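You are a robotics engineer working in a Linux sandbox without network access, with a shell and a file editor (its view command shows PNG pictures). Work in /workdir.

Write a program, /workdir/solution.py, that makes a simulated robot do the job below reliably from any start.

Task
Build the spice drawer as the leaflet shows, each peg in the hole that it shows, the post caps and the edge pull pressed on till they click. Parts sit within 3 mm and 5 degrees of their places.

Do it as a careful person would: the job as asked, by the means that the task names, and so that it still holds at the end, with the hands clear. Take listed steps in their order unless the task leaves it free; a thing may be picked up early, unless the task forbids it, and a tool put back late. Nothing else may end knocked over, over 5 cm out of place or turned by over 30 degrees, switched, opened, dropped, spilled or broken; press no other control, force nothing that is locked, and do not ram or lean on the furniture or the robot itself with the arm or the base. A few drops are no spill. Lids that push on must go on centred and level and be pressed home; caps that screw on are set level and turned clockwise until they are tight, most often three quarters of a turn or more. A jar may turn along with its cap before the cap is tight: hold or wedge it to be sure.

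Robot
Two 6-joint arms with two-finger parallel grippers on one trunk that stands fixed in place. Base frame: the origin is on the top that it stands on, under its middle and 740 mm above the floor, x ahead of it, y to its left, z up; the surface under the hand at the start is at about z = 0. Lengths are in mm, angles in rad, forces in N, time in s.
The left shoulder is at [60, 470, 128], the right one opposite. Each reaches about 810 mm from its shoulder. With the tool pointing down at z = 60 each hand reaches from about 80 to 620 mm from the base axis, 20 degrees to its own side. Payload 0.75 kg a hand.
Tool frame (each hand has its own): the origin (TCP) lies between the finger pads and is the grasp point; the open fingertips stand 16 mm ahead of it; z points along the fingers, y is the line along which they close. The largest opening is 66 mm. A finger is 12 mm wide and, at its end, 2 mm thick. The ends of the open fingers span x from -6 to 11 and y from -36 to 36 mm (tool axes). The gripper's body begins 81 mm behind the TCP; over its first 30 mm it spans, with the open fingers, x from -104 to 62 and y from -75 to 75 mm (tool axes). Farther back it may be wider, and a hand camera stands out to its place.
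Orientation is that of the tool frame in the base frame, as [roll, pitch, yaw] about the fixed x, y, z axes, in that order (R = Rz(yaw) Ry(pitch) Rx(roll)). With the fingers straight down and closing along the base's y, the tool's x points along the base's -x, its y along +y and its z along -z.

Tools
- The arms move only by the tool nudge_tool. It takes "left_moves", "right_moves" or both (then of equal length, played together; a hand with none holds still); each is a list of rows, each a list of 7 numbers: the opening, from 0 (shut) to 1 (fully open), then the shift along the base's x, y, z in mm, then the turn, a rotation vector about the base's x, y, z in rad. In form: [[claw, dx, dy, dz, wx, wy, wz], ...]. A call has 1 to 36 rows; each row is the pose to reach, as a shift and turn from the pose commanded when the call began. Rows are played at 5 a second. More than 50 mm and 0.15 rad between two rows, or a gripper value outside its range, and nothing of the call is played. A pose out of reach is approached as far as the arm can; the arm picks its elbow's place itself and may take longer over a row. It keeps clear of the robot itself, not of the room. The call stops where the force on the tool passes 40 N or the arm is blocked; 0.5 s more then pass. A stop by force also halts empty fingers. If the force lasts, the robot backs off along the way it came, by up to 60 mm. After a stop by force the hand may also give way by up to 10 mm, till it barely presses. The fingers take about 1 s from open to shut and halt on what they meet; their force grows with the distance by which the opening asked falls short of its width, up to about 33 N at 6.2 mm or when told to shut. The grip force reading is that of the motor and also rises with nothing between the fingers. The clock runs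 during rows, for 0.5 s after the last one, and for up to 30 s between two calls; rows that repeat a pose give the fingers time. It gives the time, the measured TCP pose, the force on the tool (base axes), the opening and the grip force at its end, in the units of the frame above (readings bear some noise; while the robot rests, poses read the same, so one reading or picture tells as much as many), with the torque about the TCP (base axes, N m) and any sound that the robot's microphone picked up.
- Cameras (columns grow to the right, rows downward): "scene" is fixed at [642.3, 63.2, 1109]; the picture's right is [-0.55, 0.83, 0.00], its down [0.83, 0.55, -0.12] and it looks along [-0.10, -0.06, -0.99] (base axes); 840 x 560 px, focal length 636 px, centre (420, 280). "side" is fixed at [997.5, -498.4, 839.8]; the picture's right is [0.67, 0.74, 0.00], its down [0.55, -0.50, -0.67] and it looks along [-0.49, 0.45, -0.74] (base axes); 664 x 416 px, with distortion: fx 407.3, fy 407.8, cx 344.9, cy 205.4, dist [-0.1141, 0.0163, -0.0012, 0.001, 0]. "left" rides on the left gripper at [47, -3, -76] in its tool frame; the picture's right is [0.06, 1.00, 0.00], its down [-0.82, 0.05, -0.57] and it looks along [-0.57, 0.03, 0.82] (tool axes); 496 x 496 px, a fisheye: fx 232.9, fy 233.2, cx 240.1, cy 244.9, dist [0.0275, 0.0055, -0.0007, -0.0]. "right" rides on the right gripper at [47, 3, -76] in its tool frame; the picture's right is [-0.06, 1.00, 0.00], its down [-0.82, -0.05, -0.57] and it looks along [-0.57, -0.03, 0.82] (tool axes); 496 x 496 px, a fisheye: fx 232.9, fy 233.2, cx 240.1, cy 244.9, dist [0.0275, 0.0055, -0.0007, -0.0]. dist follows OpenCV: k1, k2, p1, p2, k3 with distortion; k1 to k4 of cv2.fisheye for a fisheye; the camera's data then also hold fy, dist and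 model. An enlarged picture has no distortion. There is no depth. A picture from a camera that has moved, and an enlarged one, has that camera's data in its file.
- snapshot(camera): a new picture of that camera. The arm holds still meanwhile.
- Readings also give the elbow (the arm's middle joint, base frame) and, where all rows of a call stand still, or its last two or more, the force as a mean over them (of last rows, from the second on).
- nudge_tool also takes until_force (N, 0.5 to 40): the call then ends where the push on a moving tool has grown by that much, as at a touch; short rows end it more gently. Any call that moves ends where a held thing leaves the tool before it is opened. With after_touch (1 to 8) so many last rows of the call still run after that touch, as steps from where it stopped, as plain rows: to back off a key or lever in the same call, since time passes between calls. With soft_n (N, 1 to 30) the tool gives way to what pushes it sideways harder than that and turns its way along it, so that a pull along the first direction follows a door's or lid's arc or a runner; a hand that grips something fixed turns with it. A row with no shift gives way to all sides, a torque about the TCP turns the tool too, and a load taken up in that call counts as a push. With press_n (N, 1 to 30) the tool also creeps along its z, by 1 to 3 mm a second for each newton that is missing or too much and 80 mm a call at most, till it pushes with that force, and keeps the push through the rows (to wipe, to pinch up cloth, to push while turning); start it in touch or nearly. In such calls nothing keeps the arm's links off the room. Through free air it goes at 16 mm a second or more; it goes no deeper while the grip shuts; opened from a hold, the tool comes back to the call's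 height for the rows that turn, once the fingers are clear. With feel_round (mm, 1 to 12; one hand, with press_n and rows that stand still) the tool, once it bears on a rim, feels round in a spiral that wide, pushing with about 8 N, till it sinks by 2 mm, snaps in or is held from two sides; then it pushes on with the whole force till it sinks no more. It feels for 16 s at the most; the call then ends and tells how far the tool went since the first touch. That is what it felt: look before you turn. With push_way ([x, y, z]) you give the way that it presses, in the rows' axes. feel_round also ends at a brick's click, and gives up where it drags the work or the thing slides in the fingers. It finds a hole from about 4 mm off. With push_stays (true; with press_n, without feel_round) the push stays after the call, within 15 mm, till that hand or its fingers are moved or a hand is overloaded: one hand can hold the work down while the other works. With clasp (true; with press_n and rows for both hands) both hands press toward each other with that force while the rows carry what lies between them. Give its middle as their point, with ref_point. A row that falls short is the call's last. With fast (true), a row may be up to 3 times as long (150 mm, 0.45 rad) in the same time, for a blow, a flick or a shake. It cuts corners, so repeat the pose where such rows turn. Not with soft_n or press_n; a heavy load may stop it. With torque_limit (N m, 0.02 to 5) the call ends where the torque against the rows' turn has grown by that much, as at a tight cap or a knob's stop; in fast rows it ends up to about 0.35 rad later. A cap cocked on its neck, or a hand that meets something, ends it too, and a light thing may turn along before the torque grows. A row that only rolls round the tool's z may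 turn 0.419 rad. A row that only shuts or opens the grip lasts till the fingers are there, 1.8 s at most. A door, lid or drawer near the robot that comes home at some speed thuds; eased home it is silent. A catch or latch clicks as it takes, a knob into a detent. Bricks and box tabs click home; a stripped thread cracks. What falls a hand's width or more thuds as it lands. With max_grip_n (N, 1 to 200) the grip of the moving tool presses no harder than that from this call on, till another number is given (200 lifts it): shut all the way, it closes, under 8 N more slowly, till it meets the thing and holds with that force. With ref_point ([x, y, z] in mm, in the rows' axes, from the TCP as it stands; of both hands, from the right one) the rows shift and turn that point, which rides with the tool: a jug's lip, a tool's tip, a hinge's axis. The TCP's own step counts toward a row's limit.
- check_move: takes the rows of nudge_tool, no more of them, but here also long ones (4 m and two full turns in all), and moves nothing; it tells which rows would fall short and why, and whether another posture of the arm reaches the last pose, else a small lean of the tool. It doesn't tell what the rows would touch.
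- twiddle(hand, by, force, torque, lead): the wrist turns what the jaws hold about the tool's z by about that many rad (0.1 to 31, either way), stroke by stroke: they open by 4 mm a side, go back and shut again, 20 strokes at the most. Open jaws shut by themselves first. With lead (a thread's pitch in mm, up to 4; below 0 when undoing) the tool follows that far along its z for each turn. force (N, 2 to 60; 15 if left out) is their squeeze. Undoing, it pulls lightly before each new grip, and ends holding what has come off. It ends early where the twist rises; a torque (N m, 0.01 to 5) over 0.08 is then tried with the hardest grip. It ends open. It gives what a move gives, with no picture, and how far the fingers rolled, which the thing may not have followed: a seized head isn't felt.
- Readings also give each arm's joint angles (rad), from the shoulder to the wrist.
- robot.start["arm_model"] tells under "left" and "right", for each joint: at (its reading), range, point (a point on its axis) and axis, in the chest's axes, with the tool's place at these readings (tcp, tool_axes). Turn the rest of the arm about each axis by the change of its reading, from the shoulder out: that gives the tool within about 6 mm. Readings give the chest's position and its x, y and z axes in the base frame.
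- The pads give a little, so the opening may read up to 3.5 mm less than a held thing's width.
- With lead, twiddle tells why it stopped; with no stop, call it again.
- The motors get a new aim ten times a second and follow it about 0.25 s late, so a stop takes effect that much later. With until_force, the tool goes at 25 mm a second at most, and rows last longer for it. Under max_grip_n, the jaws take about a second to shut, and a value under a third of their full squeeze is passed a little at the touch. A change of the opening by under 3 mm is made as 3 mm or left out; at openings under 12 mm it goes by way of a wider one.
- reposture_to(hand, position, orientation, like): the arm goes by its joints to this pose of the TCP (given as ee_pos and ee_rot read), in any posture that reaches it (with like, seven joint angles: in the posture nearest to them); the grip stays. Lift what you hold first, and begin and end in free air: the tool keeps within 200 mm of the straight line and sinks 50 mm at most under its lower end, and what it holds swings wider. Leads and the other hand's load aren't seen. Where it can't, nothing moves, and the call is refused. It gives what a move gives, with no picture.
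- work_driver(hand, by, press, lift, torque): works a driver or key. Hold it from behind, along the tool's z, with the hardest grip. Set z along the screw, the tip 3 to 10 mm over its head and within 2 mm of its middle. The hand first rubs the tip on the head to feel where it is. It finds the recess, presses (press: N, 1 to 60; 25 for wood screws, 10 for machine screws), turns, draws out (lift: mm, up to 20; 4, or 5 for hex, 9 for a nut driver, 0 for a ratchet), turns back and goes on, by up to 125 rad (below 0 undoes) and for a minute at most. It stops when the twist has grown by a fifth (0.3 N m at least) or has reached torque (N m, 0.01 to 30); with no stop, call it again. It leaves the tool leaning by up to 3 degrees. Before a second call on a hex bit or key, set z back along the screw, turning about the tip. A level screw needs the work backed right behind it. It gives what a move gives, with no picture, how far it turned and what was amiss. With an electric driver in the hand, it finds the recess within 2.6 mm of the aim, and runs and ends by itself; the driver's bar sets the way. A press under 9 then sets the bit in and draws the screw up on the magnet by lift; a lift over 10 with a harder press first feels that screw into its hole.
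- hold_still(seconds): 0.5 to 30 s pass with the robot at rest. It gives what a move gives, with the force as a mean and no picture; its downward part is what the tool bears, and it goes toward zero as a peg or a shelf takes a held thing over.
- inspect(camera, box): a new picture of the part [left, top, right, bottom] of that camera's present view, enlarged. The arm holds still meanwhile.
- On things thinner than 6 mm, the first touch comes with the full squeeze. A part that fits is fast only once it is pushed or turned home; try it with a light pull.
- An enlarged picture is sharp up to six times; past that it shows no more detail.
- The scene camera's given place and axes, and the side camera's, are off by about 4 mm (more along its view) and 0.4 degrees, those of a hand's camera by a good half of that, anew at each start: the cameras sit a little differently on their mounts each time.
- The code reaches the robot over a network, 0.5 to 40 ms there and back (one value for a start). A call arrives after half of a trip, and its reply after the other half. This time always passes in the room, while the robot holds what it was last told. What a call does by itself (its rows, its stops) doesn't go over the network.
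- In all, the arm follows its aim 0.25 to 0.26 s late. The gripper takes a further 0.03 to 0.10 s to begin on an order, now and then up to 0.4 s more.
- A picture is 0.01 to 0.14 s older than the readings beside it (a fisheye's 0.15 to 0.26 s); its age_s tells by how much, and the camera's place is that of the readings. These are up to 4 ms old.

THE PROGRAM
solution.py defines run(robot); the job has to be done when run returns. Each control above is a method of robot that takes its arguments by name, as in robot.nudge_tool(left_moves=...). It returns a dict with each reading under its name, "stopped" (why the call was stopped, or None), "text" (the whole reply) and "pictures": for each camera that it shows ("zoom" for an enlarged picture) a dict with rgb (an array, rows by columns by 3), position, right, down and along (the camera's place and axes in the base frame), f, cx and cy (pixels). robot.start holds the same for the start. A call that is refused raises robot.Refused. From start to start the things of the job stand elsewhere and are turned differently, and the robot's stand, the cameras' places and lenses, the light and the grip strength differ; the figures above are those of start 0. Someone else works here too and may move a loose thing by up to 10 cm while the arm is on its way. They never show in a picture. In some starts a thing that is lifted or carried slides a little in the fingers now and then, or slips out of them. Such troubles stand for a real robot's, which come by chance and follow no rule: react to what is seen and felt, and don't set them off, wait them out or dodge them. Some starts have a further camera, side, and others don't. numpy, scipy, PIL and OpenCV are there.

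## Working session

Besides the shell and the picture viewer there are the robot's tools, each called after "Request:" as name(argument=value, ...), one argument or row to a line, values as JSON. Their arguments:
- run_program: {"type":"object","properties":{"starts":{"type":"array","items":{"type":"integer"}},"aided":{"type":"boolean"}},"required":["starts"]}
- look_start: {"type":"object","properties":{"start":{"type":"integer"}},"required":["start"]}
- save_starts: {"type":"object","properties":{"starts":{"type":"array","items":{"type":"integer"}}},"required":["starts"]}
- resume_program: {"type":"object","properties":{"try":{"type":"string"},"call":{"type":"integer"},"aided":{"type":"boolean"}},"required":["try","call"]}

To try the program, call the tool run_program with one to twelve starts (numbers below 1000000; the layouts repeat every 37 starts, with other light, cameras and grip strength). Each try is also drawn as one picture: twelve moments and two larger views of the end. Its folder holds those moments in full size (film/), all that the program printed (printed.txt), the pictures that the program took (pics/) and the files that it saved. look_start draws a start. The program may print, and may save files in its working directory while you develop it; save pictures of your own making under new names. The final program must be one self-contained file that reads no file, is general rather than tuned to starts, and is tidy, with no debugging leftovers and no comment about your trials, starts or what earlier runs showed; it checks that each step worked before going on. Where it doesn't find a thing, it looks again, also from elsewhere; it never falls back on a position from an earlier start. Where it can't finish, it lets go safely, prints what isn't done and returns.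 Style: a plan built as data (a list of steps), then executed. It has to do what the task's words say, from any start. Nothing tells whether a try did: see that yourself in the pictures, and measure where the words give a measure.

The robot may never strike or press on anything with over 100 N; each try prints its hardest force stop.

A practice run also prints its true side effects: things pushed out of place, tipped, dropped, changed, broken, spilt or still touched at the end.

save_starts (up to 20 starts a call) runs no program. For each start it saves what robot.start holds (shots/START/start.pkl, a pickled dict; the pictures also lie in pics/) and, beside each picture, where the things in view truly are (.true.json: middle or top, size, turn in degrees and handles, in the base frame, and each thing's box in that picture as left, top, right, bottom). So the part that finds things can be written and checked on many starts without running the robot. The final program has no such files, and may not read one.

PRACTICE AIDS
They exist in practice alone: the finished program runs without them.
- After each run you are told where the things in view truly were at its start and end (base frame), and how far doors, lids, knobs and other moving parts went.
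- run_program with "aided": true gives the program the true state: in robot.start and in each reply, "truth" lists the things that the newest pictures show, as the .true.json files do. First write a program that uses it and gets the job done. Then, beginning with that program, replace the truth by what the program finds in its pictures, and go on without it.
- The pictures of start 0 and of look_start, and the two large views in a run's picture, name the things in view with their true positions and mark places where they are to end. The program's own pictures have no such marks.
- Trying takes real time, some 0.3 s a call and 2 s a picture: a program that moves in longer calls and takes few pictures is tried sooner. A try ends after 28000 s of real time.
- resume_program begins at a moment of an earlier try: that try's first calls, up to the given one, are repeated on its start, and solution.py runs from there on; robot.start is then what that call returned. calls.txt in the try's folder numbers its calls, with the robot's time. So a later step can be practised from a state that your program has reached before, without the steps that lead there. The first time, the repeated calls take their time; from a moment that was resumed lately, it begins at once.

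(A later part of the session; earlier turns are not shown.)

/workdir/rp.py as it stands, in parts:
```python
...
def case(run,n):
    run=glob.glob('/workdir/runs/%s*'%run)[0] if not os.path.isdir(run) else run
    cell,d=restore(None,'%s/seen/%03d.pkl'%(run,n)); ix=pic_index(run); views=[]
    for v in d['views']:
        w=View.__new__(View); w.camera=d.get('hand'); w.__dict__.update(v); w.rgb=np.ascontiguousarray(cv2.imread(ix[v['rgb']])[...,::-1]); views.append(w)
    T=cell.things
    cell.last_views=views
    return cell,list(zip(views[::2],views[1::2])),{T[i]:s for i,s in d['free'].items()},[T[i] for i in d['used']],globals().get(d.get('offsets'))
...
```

View /workdir/v/a.jpg

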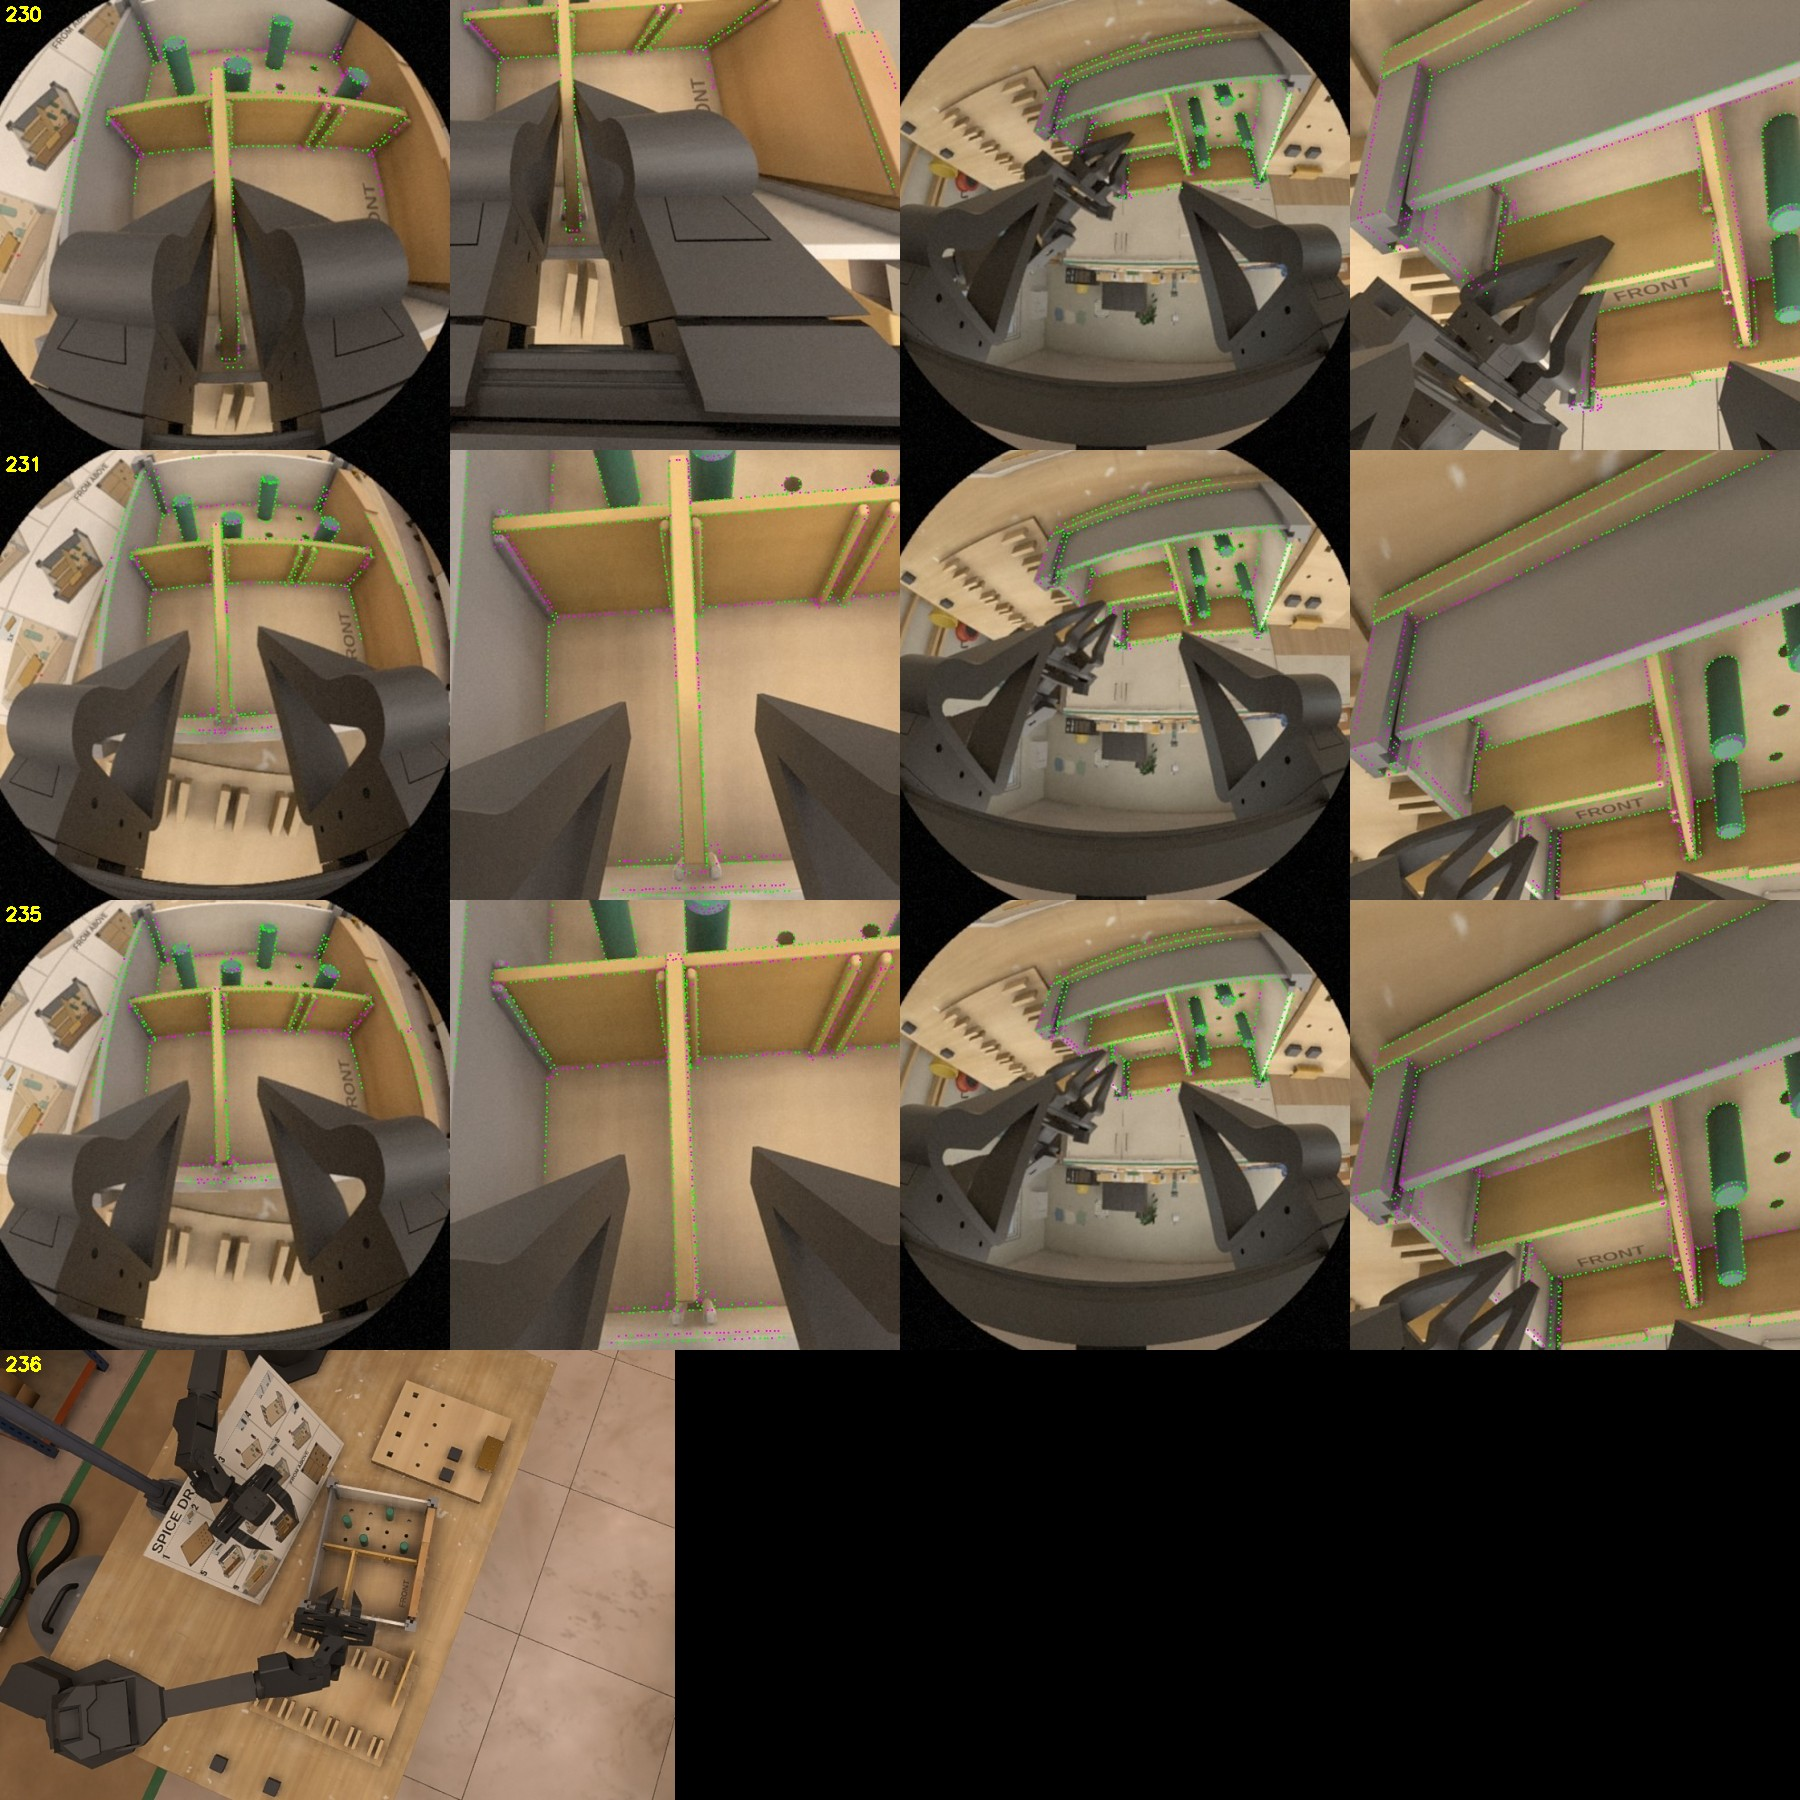

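```bash
cd /workdir && cat > t6.py <<'E'
import cv2,numpy as np,sys
ims=[]
for n in (219,221,225,226,228,229):
    im=cv2.imread('runs/060_start146/seen/%03d.jpg'%n); w=im.shape[1]//4
    a=np.hstack([im[:,w:2*w],im[:,3*w:]]); a=cv2.resize(a,None,fx=860/a.shape[1],fy=860/a.shape[1],interpolation=cv2.INTER_AREA); cv2.putText(a,str(n),(5,20),0,.6,(0,255,255),2); ims.append(a)
cv2.imwrite('v/a.jpg',np.vstack([np.hstack(ims[i:i+2]) for i in (0,2,4)]),[1,92])
E
./py t6.py; sed -n 699p runs/060_start146/log.txt | fold -w 220; sed -n 1,136p src/kinds.py
```

```text
  #240 above back 0.67/275 [ 0.1 -0.6  0.  -0.   0.   0.1] err[ 2.   4.4 -1. ] ribbed 0.35/251 [-0.1 -0.3 -0.   0.  -0.   0. ] err[1.5 8.8 0. ] plain 0.93/218 [ 0.1  0.  -0.   0.   0.   0.1] err[ 2.9  4.7 -0. ] long 0.83
/271 [-0.4 -0.7  0.   0.  -0.  -0.1] err[3.3 5.1 0. ] short 0.86/136 [ 0.   0.7  0.   0.   0.  -0.2] err[ 3.1  2.6 -2.1] post 0.91/75 [-0.1 -0.7 -0.  -0.   0.  -0.1] err[3.7 4.9 0.2] post 0.88/89 [ 0.6 -0.2  0.   0.1 -0.
  -0.1] err[2.5 5.8 0.2] post 0.32/77 [-0.4  0.1  0.  -0.  -0.   0.1] err[ 1.1  9.1 -0.9] post 0.54/60 [ 0.5  0.3  0.  -0.   0.  -0. ] err[ 1.3  8.2 -0.8] peg 0.84/68 [-0.7  0.2 -0.   0.  -0.1  0. ] err[ 2.5  5.5 -0.1] p
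eg 0.86/67 [-0.3 -0.6 -0.   0.1 -0.   0. ] err[ 2.5  4.7 -0.1] oak 0.84/311 [-0.1 -0.3 -0.   0.1 -0.  -0.1] err[3.2 3.9 0. ] peg 0.83/67 [-0.1 -0.5 -0.   0.  -0.   0. ] err[ 3.5  5.1 -0.1] peg 0.87/66 [ 0.5 -0.1 -0.   0.
  -0.   0. ] err[ 3.   5.  -0.1]


# ---------------------------------------------------------------- the hand and the ways to hold each kind of part

FINGER_SLICES = (0, 5, 11, 18, 28, 42, 62, 97)
HAND_BODY = [box(-20, 33, -75, 75, -112, -81), box(36, 64, -18, 18, -100, -74), box(-104, -60, -25, 25, -145, -85),
             box(-30, 35, -40, 40, -225, -112)]
LINKS = [Shape(boxes, spacing=1e3) for boxes in ([square(22, 170, 300), box(-30, 80, -52, 52, 270, 330)],
                                                 [box(-25, 25, -50, 50, -25, 55), box(-20, 20, -27, 27, 55, 200)], [box(-25, 25, -40, 40, -110, 22)])]
HAND_CAMERA = np.array([47.0, 0.0, -76.0])
PAD = np.array([(x, 0, z) for x in np.arange(-3, 8, 2.5) for z in np.arange(-5, 16, 2.5)])
PAD_MIDDLE = at(2, 0, 6)
OPEN_FINGERS = Lines([line for s in (-1, 1) for line in [((8, s * 36.6, 15), (14.7, s * 46.2, -14)), ((-4.4, s * 34.3, 14), (-11.8, s * 34.3, -30)),
                                                         ((-3, s * 34.1, 16), (5, s * 32.5, 16))]])


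def finger_boxes(opening, closing=None):
    """The two tapering fingers in the tool's frame; with closing, all the room that they sweep as they shut to that width."""
    inner = (opening if closing is None else closing) / 2
    return [box(-4.2 - 0.168 * far, 7.6 + 0.24 * far, s * inner, s * (opening / 2 + min(2.5 + 0.33 * far, 26)), 16 - far, 16 - near)
            for s in (-1, 1) for near, far in zip(FINGER_SLICES, FINGER_SLICES[1:])]


def hand_blocks(opening, closing=None, margin=4.0):
    return Blocks.joined([Blocks.of(finger_boxes(opening, closing)), Blocks.of(HAND_BODY, margin)])


def link_poses(shoulder, q):
    _, upper, elbow, fore, _, _ = arm_frames(shoulder, q)
    return upper @ rot_y(-ELBOW_SET), elbow, fore


def link_blocks(shoulder, q):
    return Blocks.joined([shape.blocks.at(T) for shape, T in zip(LINKS, link_poses(shoulder, q))])


@dataclass
class Faces:
    """Two opposite faces to grip: the middle plane (x and z of frame), its outline, and where on it the pads may lie."""
    frame: np.ndarray
    width: float
    outline: tuple
    xs: tuple
    zs: tuple
    least_cover: float = 0.55
    cost: float = 0.0
    margin: float = 4.0


class Kind:
    """A kind of thing: its shape and colour, the turns that leave it the same, its grips, the noses that go in first,
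    the ways it can rest on a top (the best first), and the twins, turns that change its look by no more than some marks."""

    def __init__(self, name, shape, colour=None, faces=(), turns=1, lever=40.0, noses=((0, 0, -15),), rests=(SAME,), twins=(), marks=None, margin=0.0):
        self.name, self.shape, self.colour, self.faces = name, shape, colour, faces
        self.lever, self.twins, self.marks, self.margin = lever, twins, marks, margin
        self.rests = [shifted(R, -UP * apply(R, shape.corners)[:, 2].min()) for R in rests]
        self.size = np.ptp(shape.corners, axis=0)
        self.long = self.size.max() > 100
        self.turns, self.noses = rot_z(np.arange(turns) * 2 * np.pi / turns), np.array(noses, float)
        self._grips = None

    def blindness(self):
        """A cost for each grip with which the hand's camera can't see past the fingers to any of the noses."""
        back = inv(self.grips[0])
        rays = self.noses @ back[:, :3, :3].transpose(0, 2, 1) + back[:, None, :3, 3] - HAND_CAMERA
        angle = np.arctan2(-rays[..., 0], rays[..., 2]) / DEG
        return 2 * (ramp(angle, 15, 27) + ramp(angle, -12, -24)).min(1)

    @property
    def grips(self):
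        """Tool poses in the part's frame, with the width of each grip and a cost for its weakness."""
        if self._grips is None:
            self._grips = [np.concatenate(column) for column in zip(*map(self._grips_on, self.faces))]
        return self._grips

    def shun(self, G):
        """Makes the grips that are like one that failed cost more."""
        grips, _, cost = self.grips
        D = inv(self.turns @ G)[:, None] @ grips
        cost += 1.5 * np.exp(-(norm(D[..., :3, 3]) / 20) ** 2 - (4 - np.einsum("...ii", D)) / 0.3 ** 2).max(0)

    def _grips_on(self, faces):
        x, z, angle, roll = (a.ravel() for a in np.meshgrid(faces.xs, faces.zs, np.arange(-180, 180, 7.5) * DEG, (0, np.pi)))
        G = pose(np.c_[x, 0 * x, z]) @ rot_y(angle) @ rot_z(roll) @ inv(PAD_MIDDLE)
        P = G[:, None, :3, 3] + PAD @ G[:, :3, :3].transpose(0, 2, 1)
        x0, x1, z0, z1 = faces.outline
        cover = ((P[..., 0] > x0) & (P[..., 0] < x1) & (P[..., 2] > z0) & (P[..., 2] < z1)).mean(1)
        G, cover = faces.frame @ G[cover >= faces.least_cover], cover[cover >= faces.least_cover]
        hand = hand_blocks(faces.width + 20, faces.width + 1.6)
        hand.half = hand.half + np.multiply(faces.margin, (1, 0, 1))
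        free = hand.at(G).clearance(self.shape.blocks, 1.0) > 0
        off_centre = norm((G @ PAD_MIDDLE)[:, :3, 3] - self.shape.middle)
        return G[free], np.full(free.sum(), faces.width), (faces.cost + 2 * (1 - cover) ** 2 + (off_centre / self.lever) ** 2)[free]


def panel_kind(name, shape, colour, turns=1, lever=60.0):
    """A panel is held by its faces; one that lies flat, by a pair of ribs or, if it is low enough, by its edges."""
    length, half, height = shape.boxes[0, 1]
    xs = np.arange(-8 * ((length - 14) // 8), length - 13, 8)
    faces = [Faces(SAME, 2 * half, (-length, length, 0, height), xs[(np.abs(xs) < 50) | (xs % 16 == 0)], (height - 20, height - 13, height - 7, 12))]
    ribs = [b for b in shape.boxes if b[1, 2] == RIB_HEIGHT]
    for x in [rib[1, 0] + 3.5 for rib in ribs[::2]]:
        faces.append(Faces(at(x, half + 2.5) @ QUARTER, 15, (-2.5, 2.5, 0, RIB_HEIGHT), (8.5, 9.5), (27, 35, 43), 0.1, 1.0, 0.5))
    if height < 56:
        faces.append(Faces(at(0, 0, height / 2) @ LYING, height, (-length, length, -3, 3), (-24, 0, 24), (-10.5, -9, 9, 10.5), 0.1, 2.0, 0.5))
    rests = [SAME, LYING, inv(LYING)][:3 if ribs else 2]
    return Kind(name, shape, colour, faces, turns, lever, [(-length, 0, 0), (length, 0, 0)], rests[::-1] if height < 56 else rests,
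                half_turns((0, 0, height / 2)) if ribs else (), Shape(ribs) if ribs else None)


def half_turns(point):
    return [turned_about(SAME, point, np.pi * axis) for axis in np.eye(3)]


QUARTER, LYING, UPSIDE_DOWN = rot_z(np.pi / 2), rot_x(np.pi / 2), rot_x(np.pi)
PEG_KIND = Kind("peg", PEG, "green", [Faces(SAME, 18, (-9, 9, 0, 55), [0], range(10, 51, 8), 0.7),
                                      Faces(SAME, 18, (-9, 9, 0, 55), (-7, -4, 4, 7), (12, 26, 42), 0.5, 1.5)], turns=24, rests=(SAME, LYING))
POST_KIND = Kind("post", POST, "grey", [Faces(F, 22, (-11, 11, 0, 80), *where) for F in (SAME, QUARTER)
                                        for where in [([0], range(12, 73, 10), 0.8), ((-4, 4), (42, 62), 0.6, 1.5)]],
                 lever=50.0, rests=LYING @ rot_z(np.arange(4) * np.pi / 2), twins=rot_z(np.arange(1, 4) * np.pi / 2), marks=POST_SLOTS)
CAP_KIND = Kind("cap", CAP, "black", [Faces(SAME, 28.5, (-14, 14, -8, 4), range(-9, 10, 3), (-2, 3, 5.5), 0.25),
                                      Faces(SAME, 28.5, (-14, 14, -8, 4), (-14, -12, 12, 14), (-2, 1), 0.33, 1.0),
                                      Faces(SAME, 28.5, (-14, 14, -8, 4), range(-6, 7, 3), (-9.5, -7), 0.25, 0.5)],
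                turns=4, lever=12.0, noses=[(0, 0, -25)], rests=(SAME, LYING), twins=half_turns(CAP.middle)[:1], marks=CAP_HOLLOW)
PULL_KIND = Kind("edge pull", PULL, "brass", [Faces(at(9.1, 0) @ QUARTER, 40.6, (-40, 40, -6, 2.6), range(-32, 33, 8), zs, 0.25, cost)
                                              for zs, cost in (((0, 2, 4), 0), ((-9.5, -7.5), 0.5))],
                 noses=[(0, -40, -15), (0, 40, -15)], rests=(SAME, UPSIDE_DOWN), twins=half_turns(PULL.middle), marks=PULL_SEAM)
FRONT_KIND = panel_kind("oak front panel", FRONT, "oak", lever=40.0)
BACK_KIND = panel_kind("back panel", BACK, "grey")
RIBBED_KIND = panel_kind("ribbed side panel", RIBBED, "grey")
PLAIN_KIND = panel_kind("plain side panel", PLAIN, "grey", turns=2)
LONG_KIND = panel_kind("long divider", LONG, "yellow")
SHORT_KIND = panel_kind("short divider", SHORT, "yellow", turns=2)
BOTTOM_KIND, TRAY_KIND, RACK_KIND = Kind("drawer bottom", BOTTOM), Kind("tray", TRAY), Kind("rack", RACK)
LEAFLET_KIND = Kind("leaflet", LEAFLET, "grey", margin=8.0)
```

View /workdir/v/a.jpg

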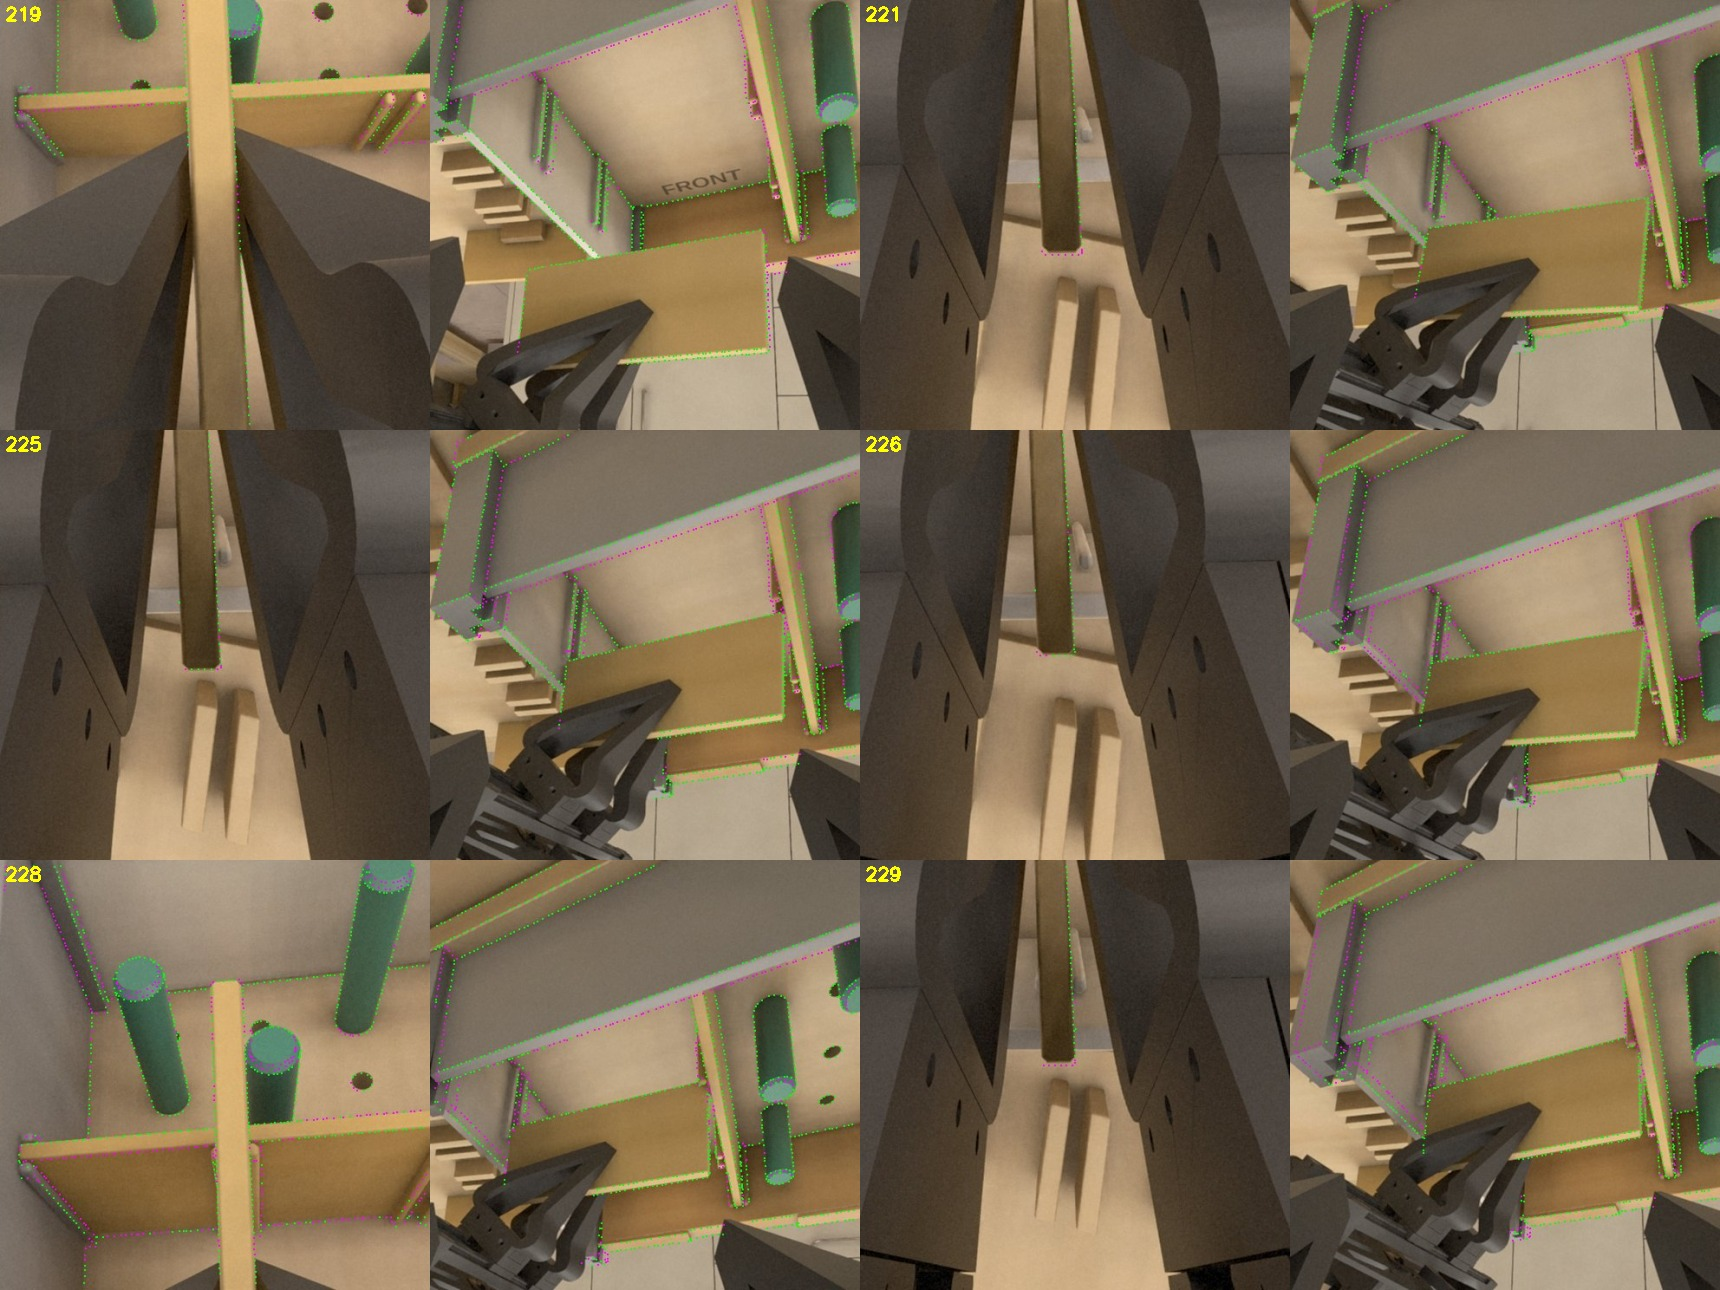

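```bash
cd /workdir && cat > t6.py <<'E'
from rp import *
ims=[]
for n in (230,235):
    cell,views,free,used,off=case('060_start146',n)
    for v in (views[0][1],views[1][1]):
        a=(255*(v.rgb[...,::-1]/255.)**.7).astype(np.uint8); ims.append(cv2.resize(a,(850,850),interpolation=cv2.INTER_CUBIC))
cv2.imwrite('v/a.jpg',np.vstack([np.hstack(ims[i:i+2]) for i in (0,2)]),[1,92])
E
./py t6.py; sed -n 60,130p src/shapes.py | grep -n -i "rib\|SHORT\|LONG\|POST" | head -30; cat src/cell.py | sed -n 1,140p
```

```text
# ---------------------------------------------------------------- the robot among its things

TABLE = Blocks.of(box(-300, 1000, -1000, 1000, -100, 0))
ROBOT_FRAME = Blocks.of([box(-80, 90, -70, 70, 0, 1200)] + [square(half, 0, top, 60, 470 * side) for side in (-1, 1) for half, top in ((112, 45), (68, 175))])
PARKED = {hand: joints(SHOULDER[hand], tool_pose((300, 500 * side, 320), 0, 0.1)) for hand, side in SIDE.items()}
STANDING, LEANING, EDGE_ON = (4, 4, 0.4, 1.0, 0.3, 3), (3, 3, 0.4, 2, 2, 3), (1, 4, 0.4, 1.0, 0.3, 3)
HELD = (4, 0.8, 4, 0.8, 4, 0.8)
CAMERA_OFF = offset_grid((3, 3), (3, 3), 0, (2.5, 0.5), (2.5, 0.5), (1, 1))
GONE, SEEN, WELL_SEEN = 0.3, 0.45, 0.7
LEEWAY = 4.0


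class Thing:
    """A part or a fixture. Its pose is kept in the frame of the thing or arm that holds it.
    A part has strayed if it was found away from its place; glimpse is then the picture that showed it, till it has been sized up."""

    def __init__(self, kind, T, holder=None):
        self.kind, self.fitted, self.score, self.strayed, self.glimpse = kind, False, WELL_SEEN, False, None
        self.put(T, holder)

    def put(self, T, holder=None):
        self.holder, self.local = holder, squared_up(T if holder is None else inv(holder.T) @ T)

    @property
    def T(self):
        return self.local if self.holder is None else self.holder.T @ self.local

    @property
    def corners(self):
        return apply(self.T, self.kind.shape.corners)

    @property
    def pivot(self):
        """The frame in which it is apt to shift: between the pads if held, else under its middle, with z as upright as may be."""
        if isinstance(self.holder, Arm):
            return inv(self.local) @ PAD_MIDDLE @ rot_y(np.arctan2(*self.holder.T[2, [0, 2]]))
        return SAME if self.T[2, 2] > 0.9 else inv(self.T) @ pose(apply(self.T, self.kind.shape.middle))


class Cell:
    """The arms, the cameras, and what is known of the things on the table."""

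    def __init__(self, robot):
        self.link = Link(robot)
        self.arms = left, right = [Arm(self.link, hand) for hand in SIDE]
        left.other, right.other = right, left
        self.scene = self.link.lenses["scene"].T
        self.things, self.board, self.home, self.wood, self.last_views = [], None, None, {}, []
        self.random = np.random.default_rng(0)

    def add(self, kind, T, holder=None):
        self.things.append(Thing(kind, T, holder))
        return self.things[-1]

    def forget(self, part):
        part.fitted = False
        self.things.remove(part)

    @property
    def drawer(self):
        """The drawer bottom and all that is fitted to it."""
        return [t for t in self.things if t is self.board or t.fitted]

    @property
    def fixtures(self):
        return [t for t in self.things if t.kind in (BOTTOM_KIND, TRAY_KIND, RACK_KIND)]

    def in_the_way(self, part):
        """Whether a loose part lies on the drawer bottom or close by it."""
        return part.holder in (None, self.board) and part.kind.shape.blocks.at(part.T).clearance(BOTTOM.blocks.at(self.board.T), 60.0) < 60

    def loose(self, kind):
        return [t for t in self.things if t.kind is kind and not t.fitted]

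    def lacks(self, kind):
        return sum(t.kind is kind for t in self.things) < STOCK.count(kind)

    def support(self, point, inset=0.0):
        """The fixture under a point, if there is one."""
        for fixture in self.fixtures:
            low, high = fixture.kind.shape.boxes[0]
            if (np.abs(apply(inv(fixture.T), point) - (low + high) / 2) < (high - low) / 2 - inset)[:2].all():
                return fixture
        return None

    def level(self, point, inset=0.0):
        """The height of the top under a point."""
        fixture = self.support(point, inset)
        return fixture.T[2, 3] if fixture else 0.0

    def height(self, shape, T):
        """How far a shape at T is over the tops under its corners."""
        return min(corner[2] - self.level(corner, 4) for corner in apply(T, shape.corners))

    # ---- keeping clear

    def obstacles(self, *but):
        standing = [t for t in self.things if t not in but and not isinstance(t.holder, Arm)]
        return Blocks.joined([TABLE, ROBOT_FRAME] + [t.kind.shape.blocks.at(t.T, t.kind.margin) for t in standing])

    @staticmethod
    def bulk(arm, read):
        """The arm's links, hand and load with the joints at these readings."""
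        tools = arm.modelled(read, arm.error)
        parts = [link_blocks(arm.shoulder, read + arm.error[:6]).at(SAME), hand_blocks(max(arm.width, 66 * arm.claw), margin=2).at(tools)]
        return Blocks.joined(parts + ([arm.load.kind.shape.blocks.at(tools @ arm.load.local)] if arm.load else []))

    def travel(self, arm, goal):
        """Takes an arm to a tool pose, or to joint readings, by a way that keeps clear of everything."""
        arm.renew_aim()
        arm.stand()
        arm.bias = SAME
        goal = goal if goal.ndim == 1 else arm.joints_for(goal)
        arm.swing(*self.clear_way(arm, arm.meant, goal), goal)

    def clear_way(self, arm, start, goal):
        """Postures to pass between two others: the first detour that is clear, or else the best one, improved by small changes."""
        fixed = Blocks.joined([self.obstacles(), self.bulk(arm.other, arm.other.read_joints())])
        tight = self.bulk(arm, np.array([start, goal])).clearance(fixed, 30.0)

        def rated(vias):
            stops = [start, *vias, goal]
            path = np.vstack([np.linspace(a, b, int(np.abs(b - a).max() / 0.04) + 2) for a, b in zip(stops, stops[1:])])
            if (path[:, 4] < min(0.25, start[4], goal[4])).any() or (path < JOINT_LOW).any() or (path > JOINT_HIGH).any():
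                return np.inf, np.inf, vias
            away = norm(forward(arm.base, path)[:, None, :3, 3] - forward(arm.base, np.array([start, goal]))[:, :3, 3])
            lack = np.maximum(np.minimum(22, (tight - 3 + 0.12 * away).min(1)) - self.bulk(arm, path).clearance(fixed, 22.0), 0)
            return lack.max() + lack.sum() / 10, lack.max(), vias

        best, detours = (np.inf, np.inf, []), self.detours(arm, start, goal)
        for _ in range(600):
            vias = next(detours, None)
            if vias is None:
                vias = np.array(list(best[2]) or [(start + goal) / 2])
                vias = vias + self.random.normal(0, 0.15, vias.shape) * (self.random.random(vias.shape) < 0.3)
            best = min(best, rated(vias), key=lambda way: way[0])
            if best[0] == 0:
                break
```

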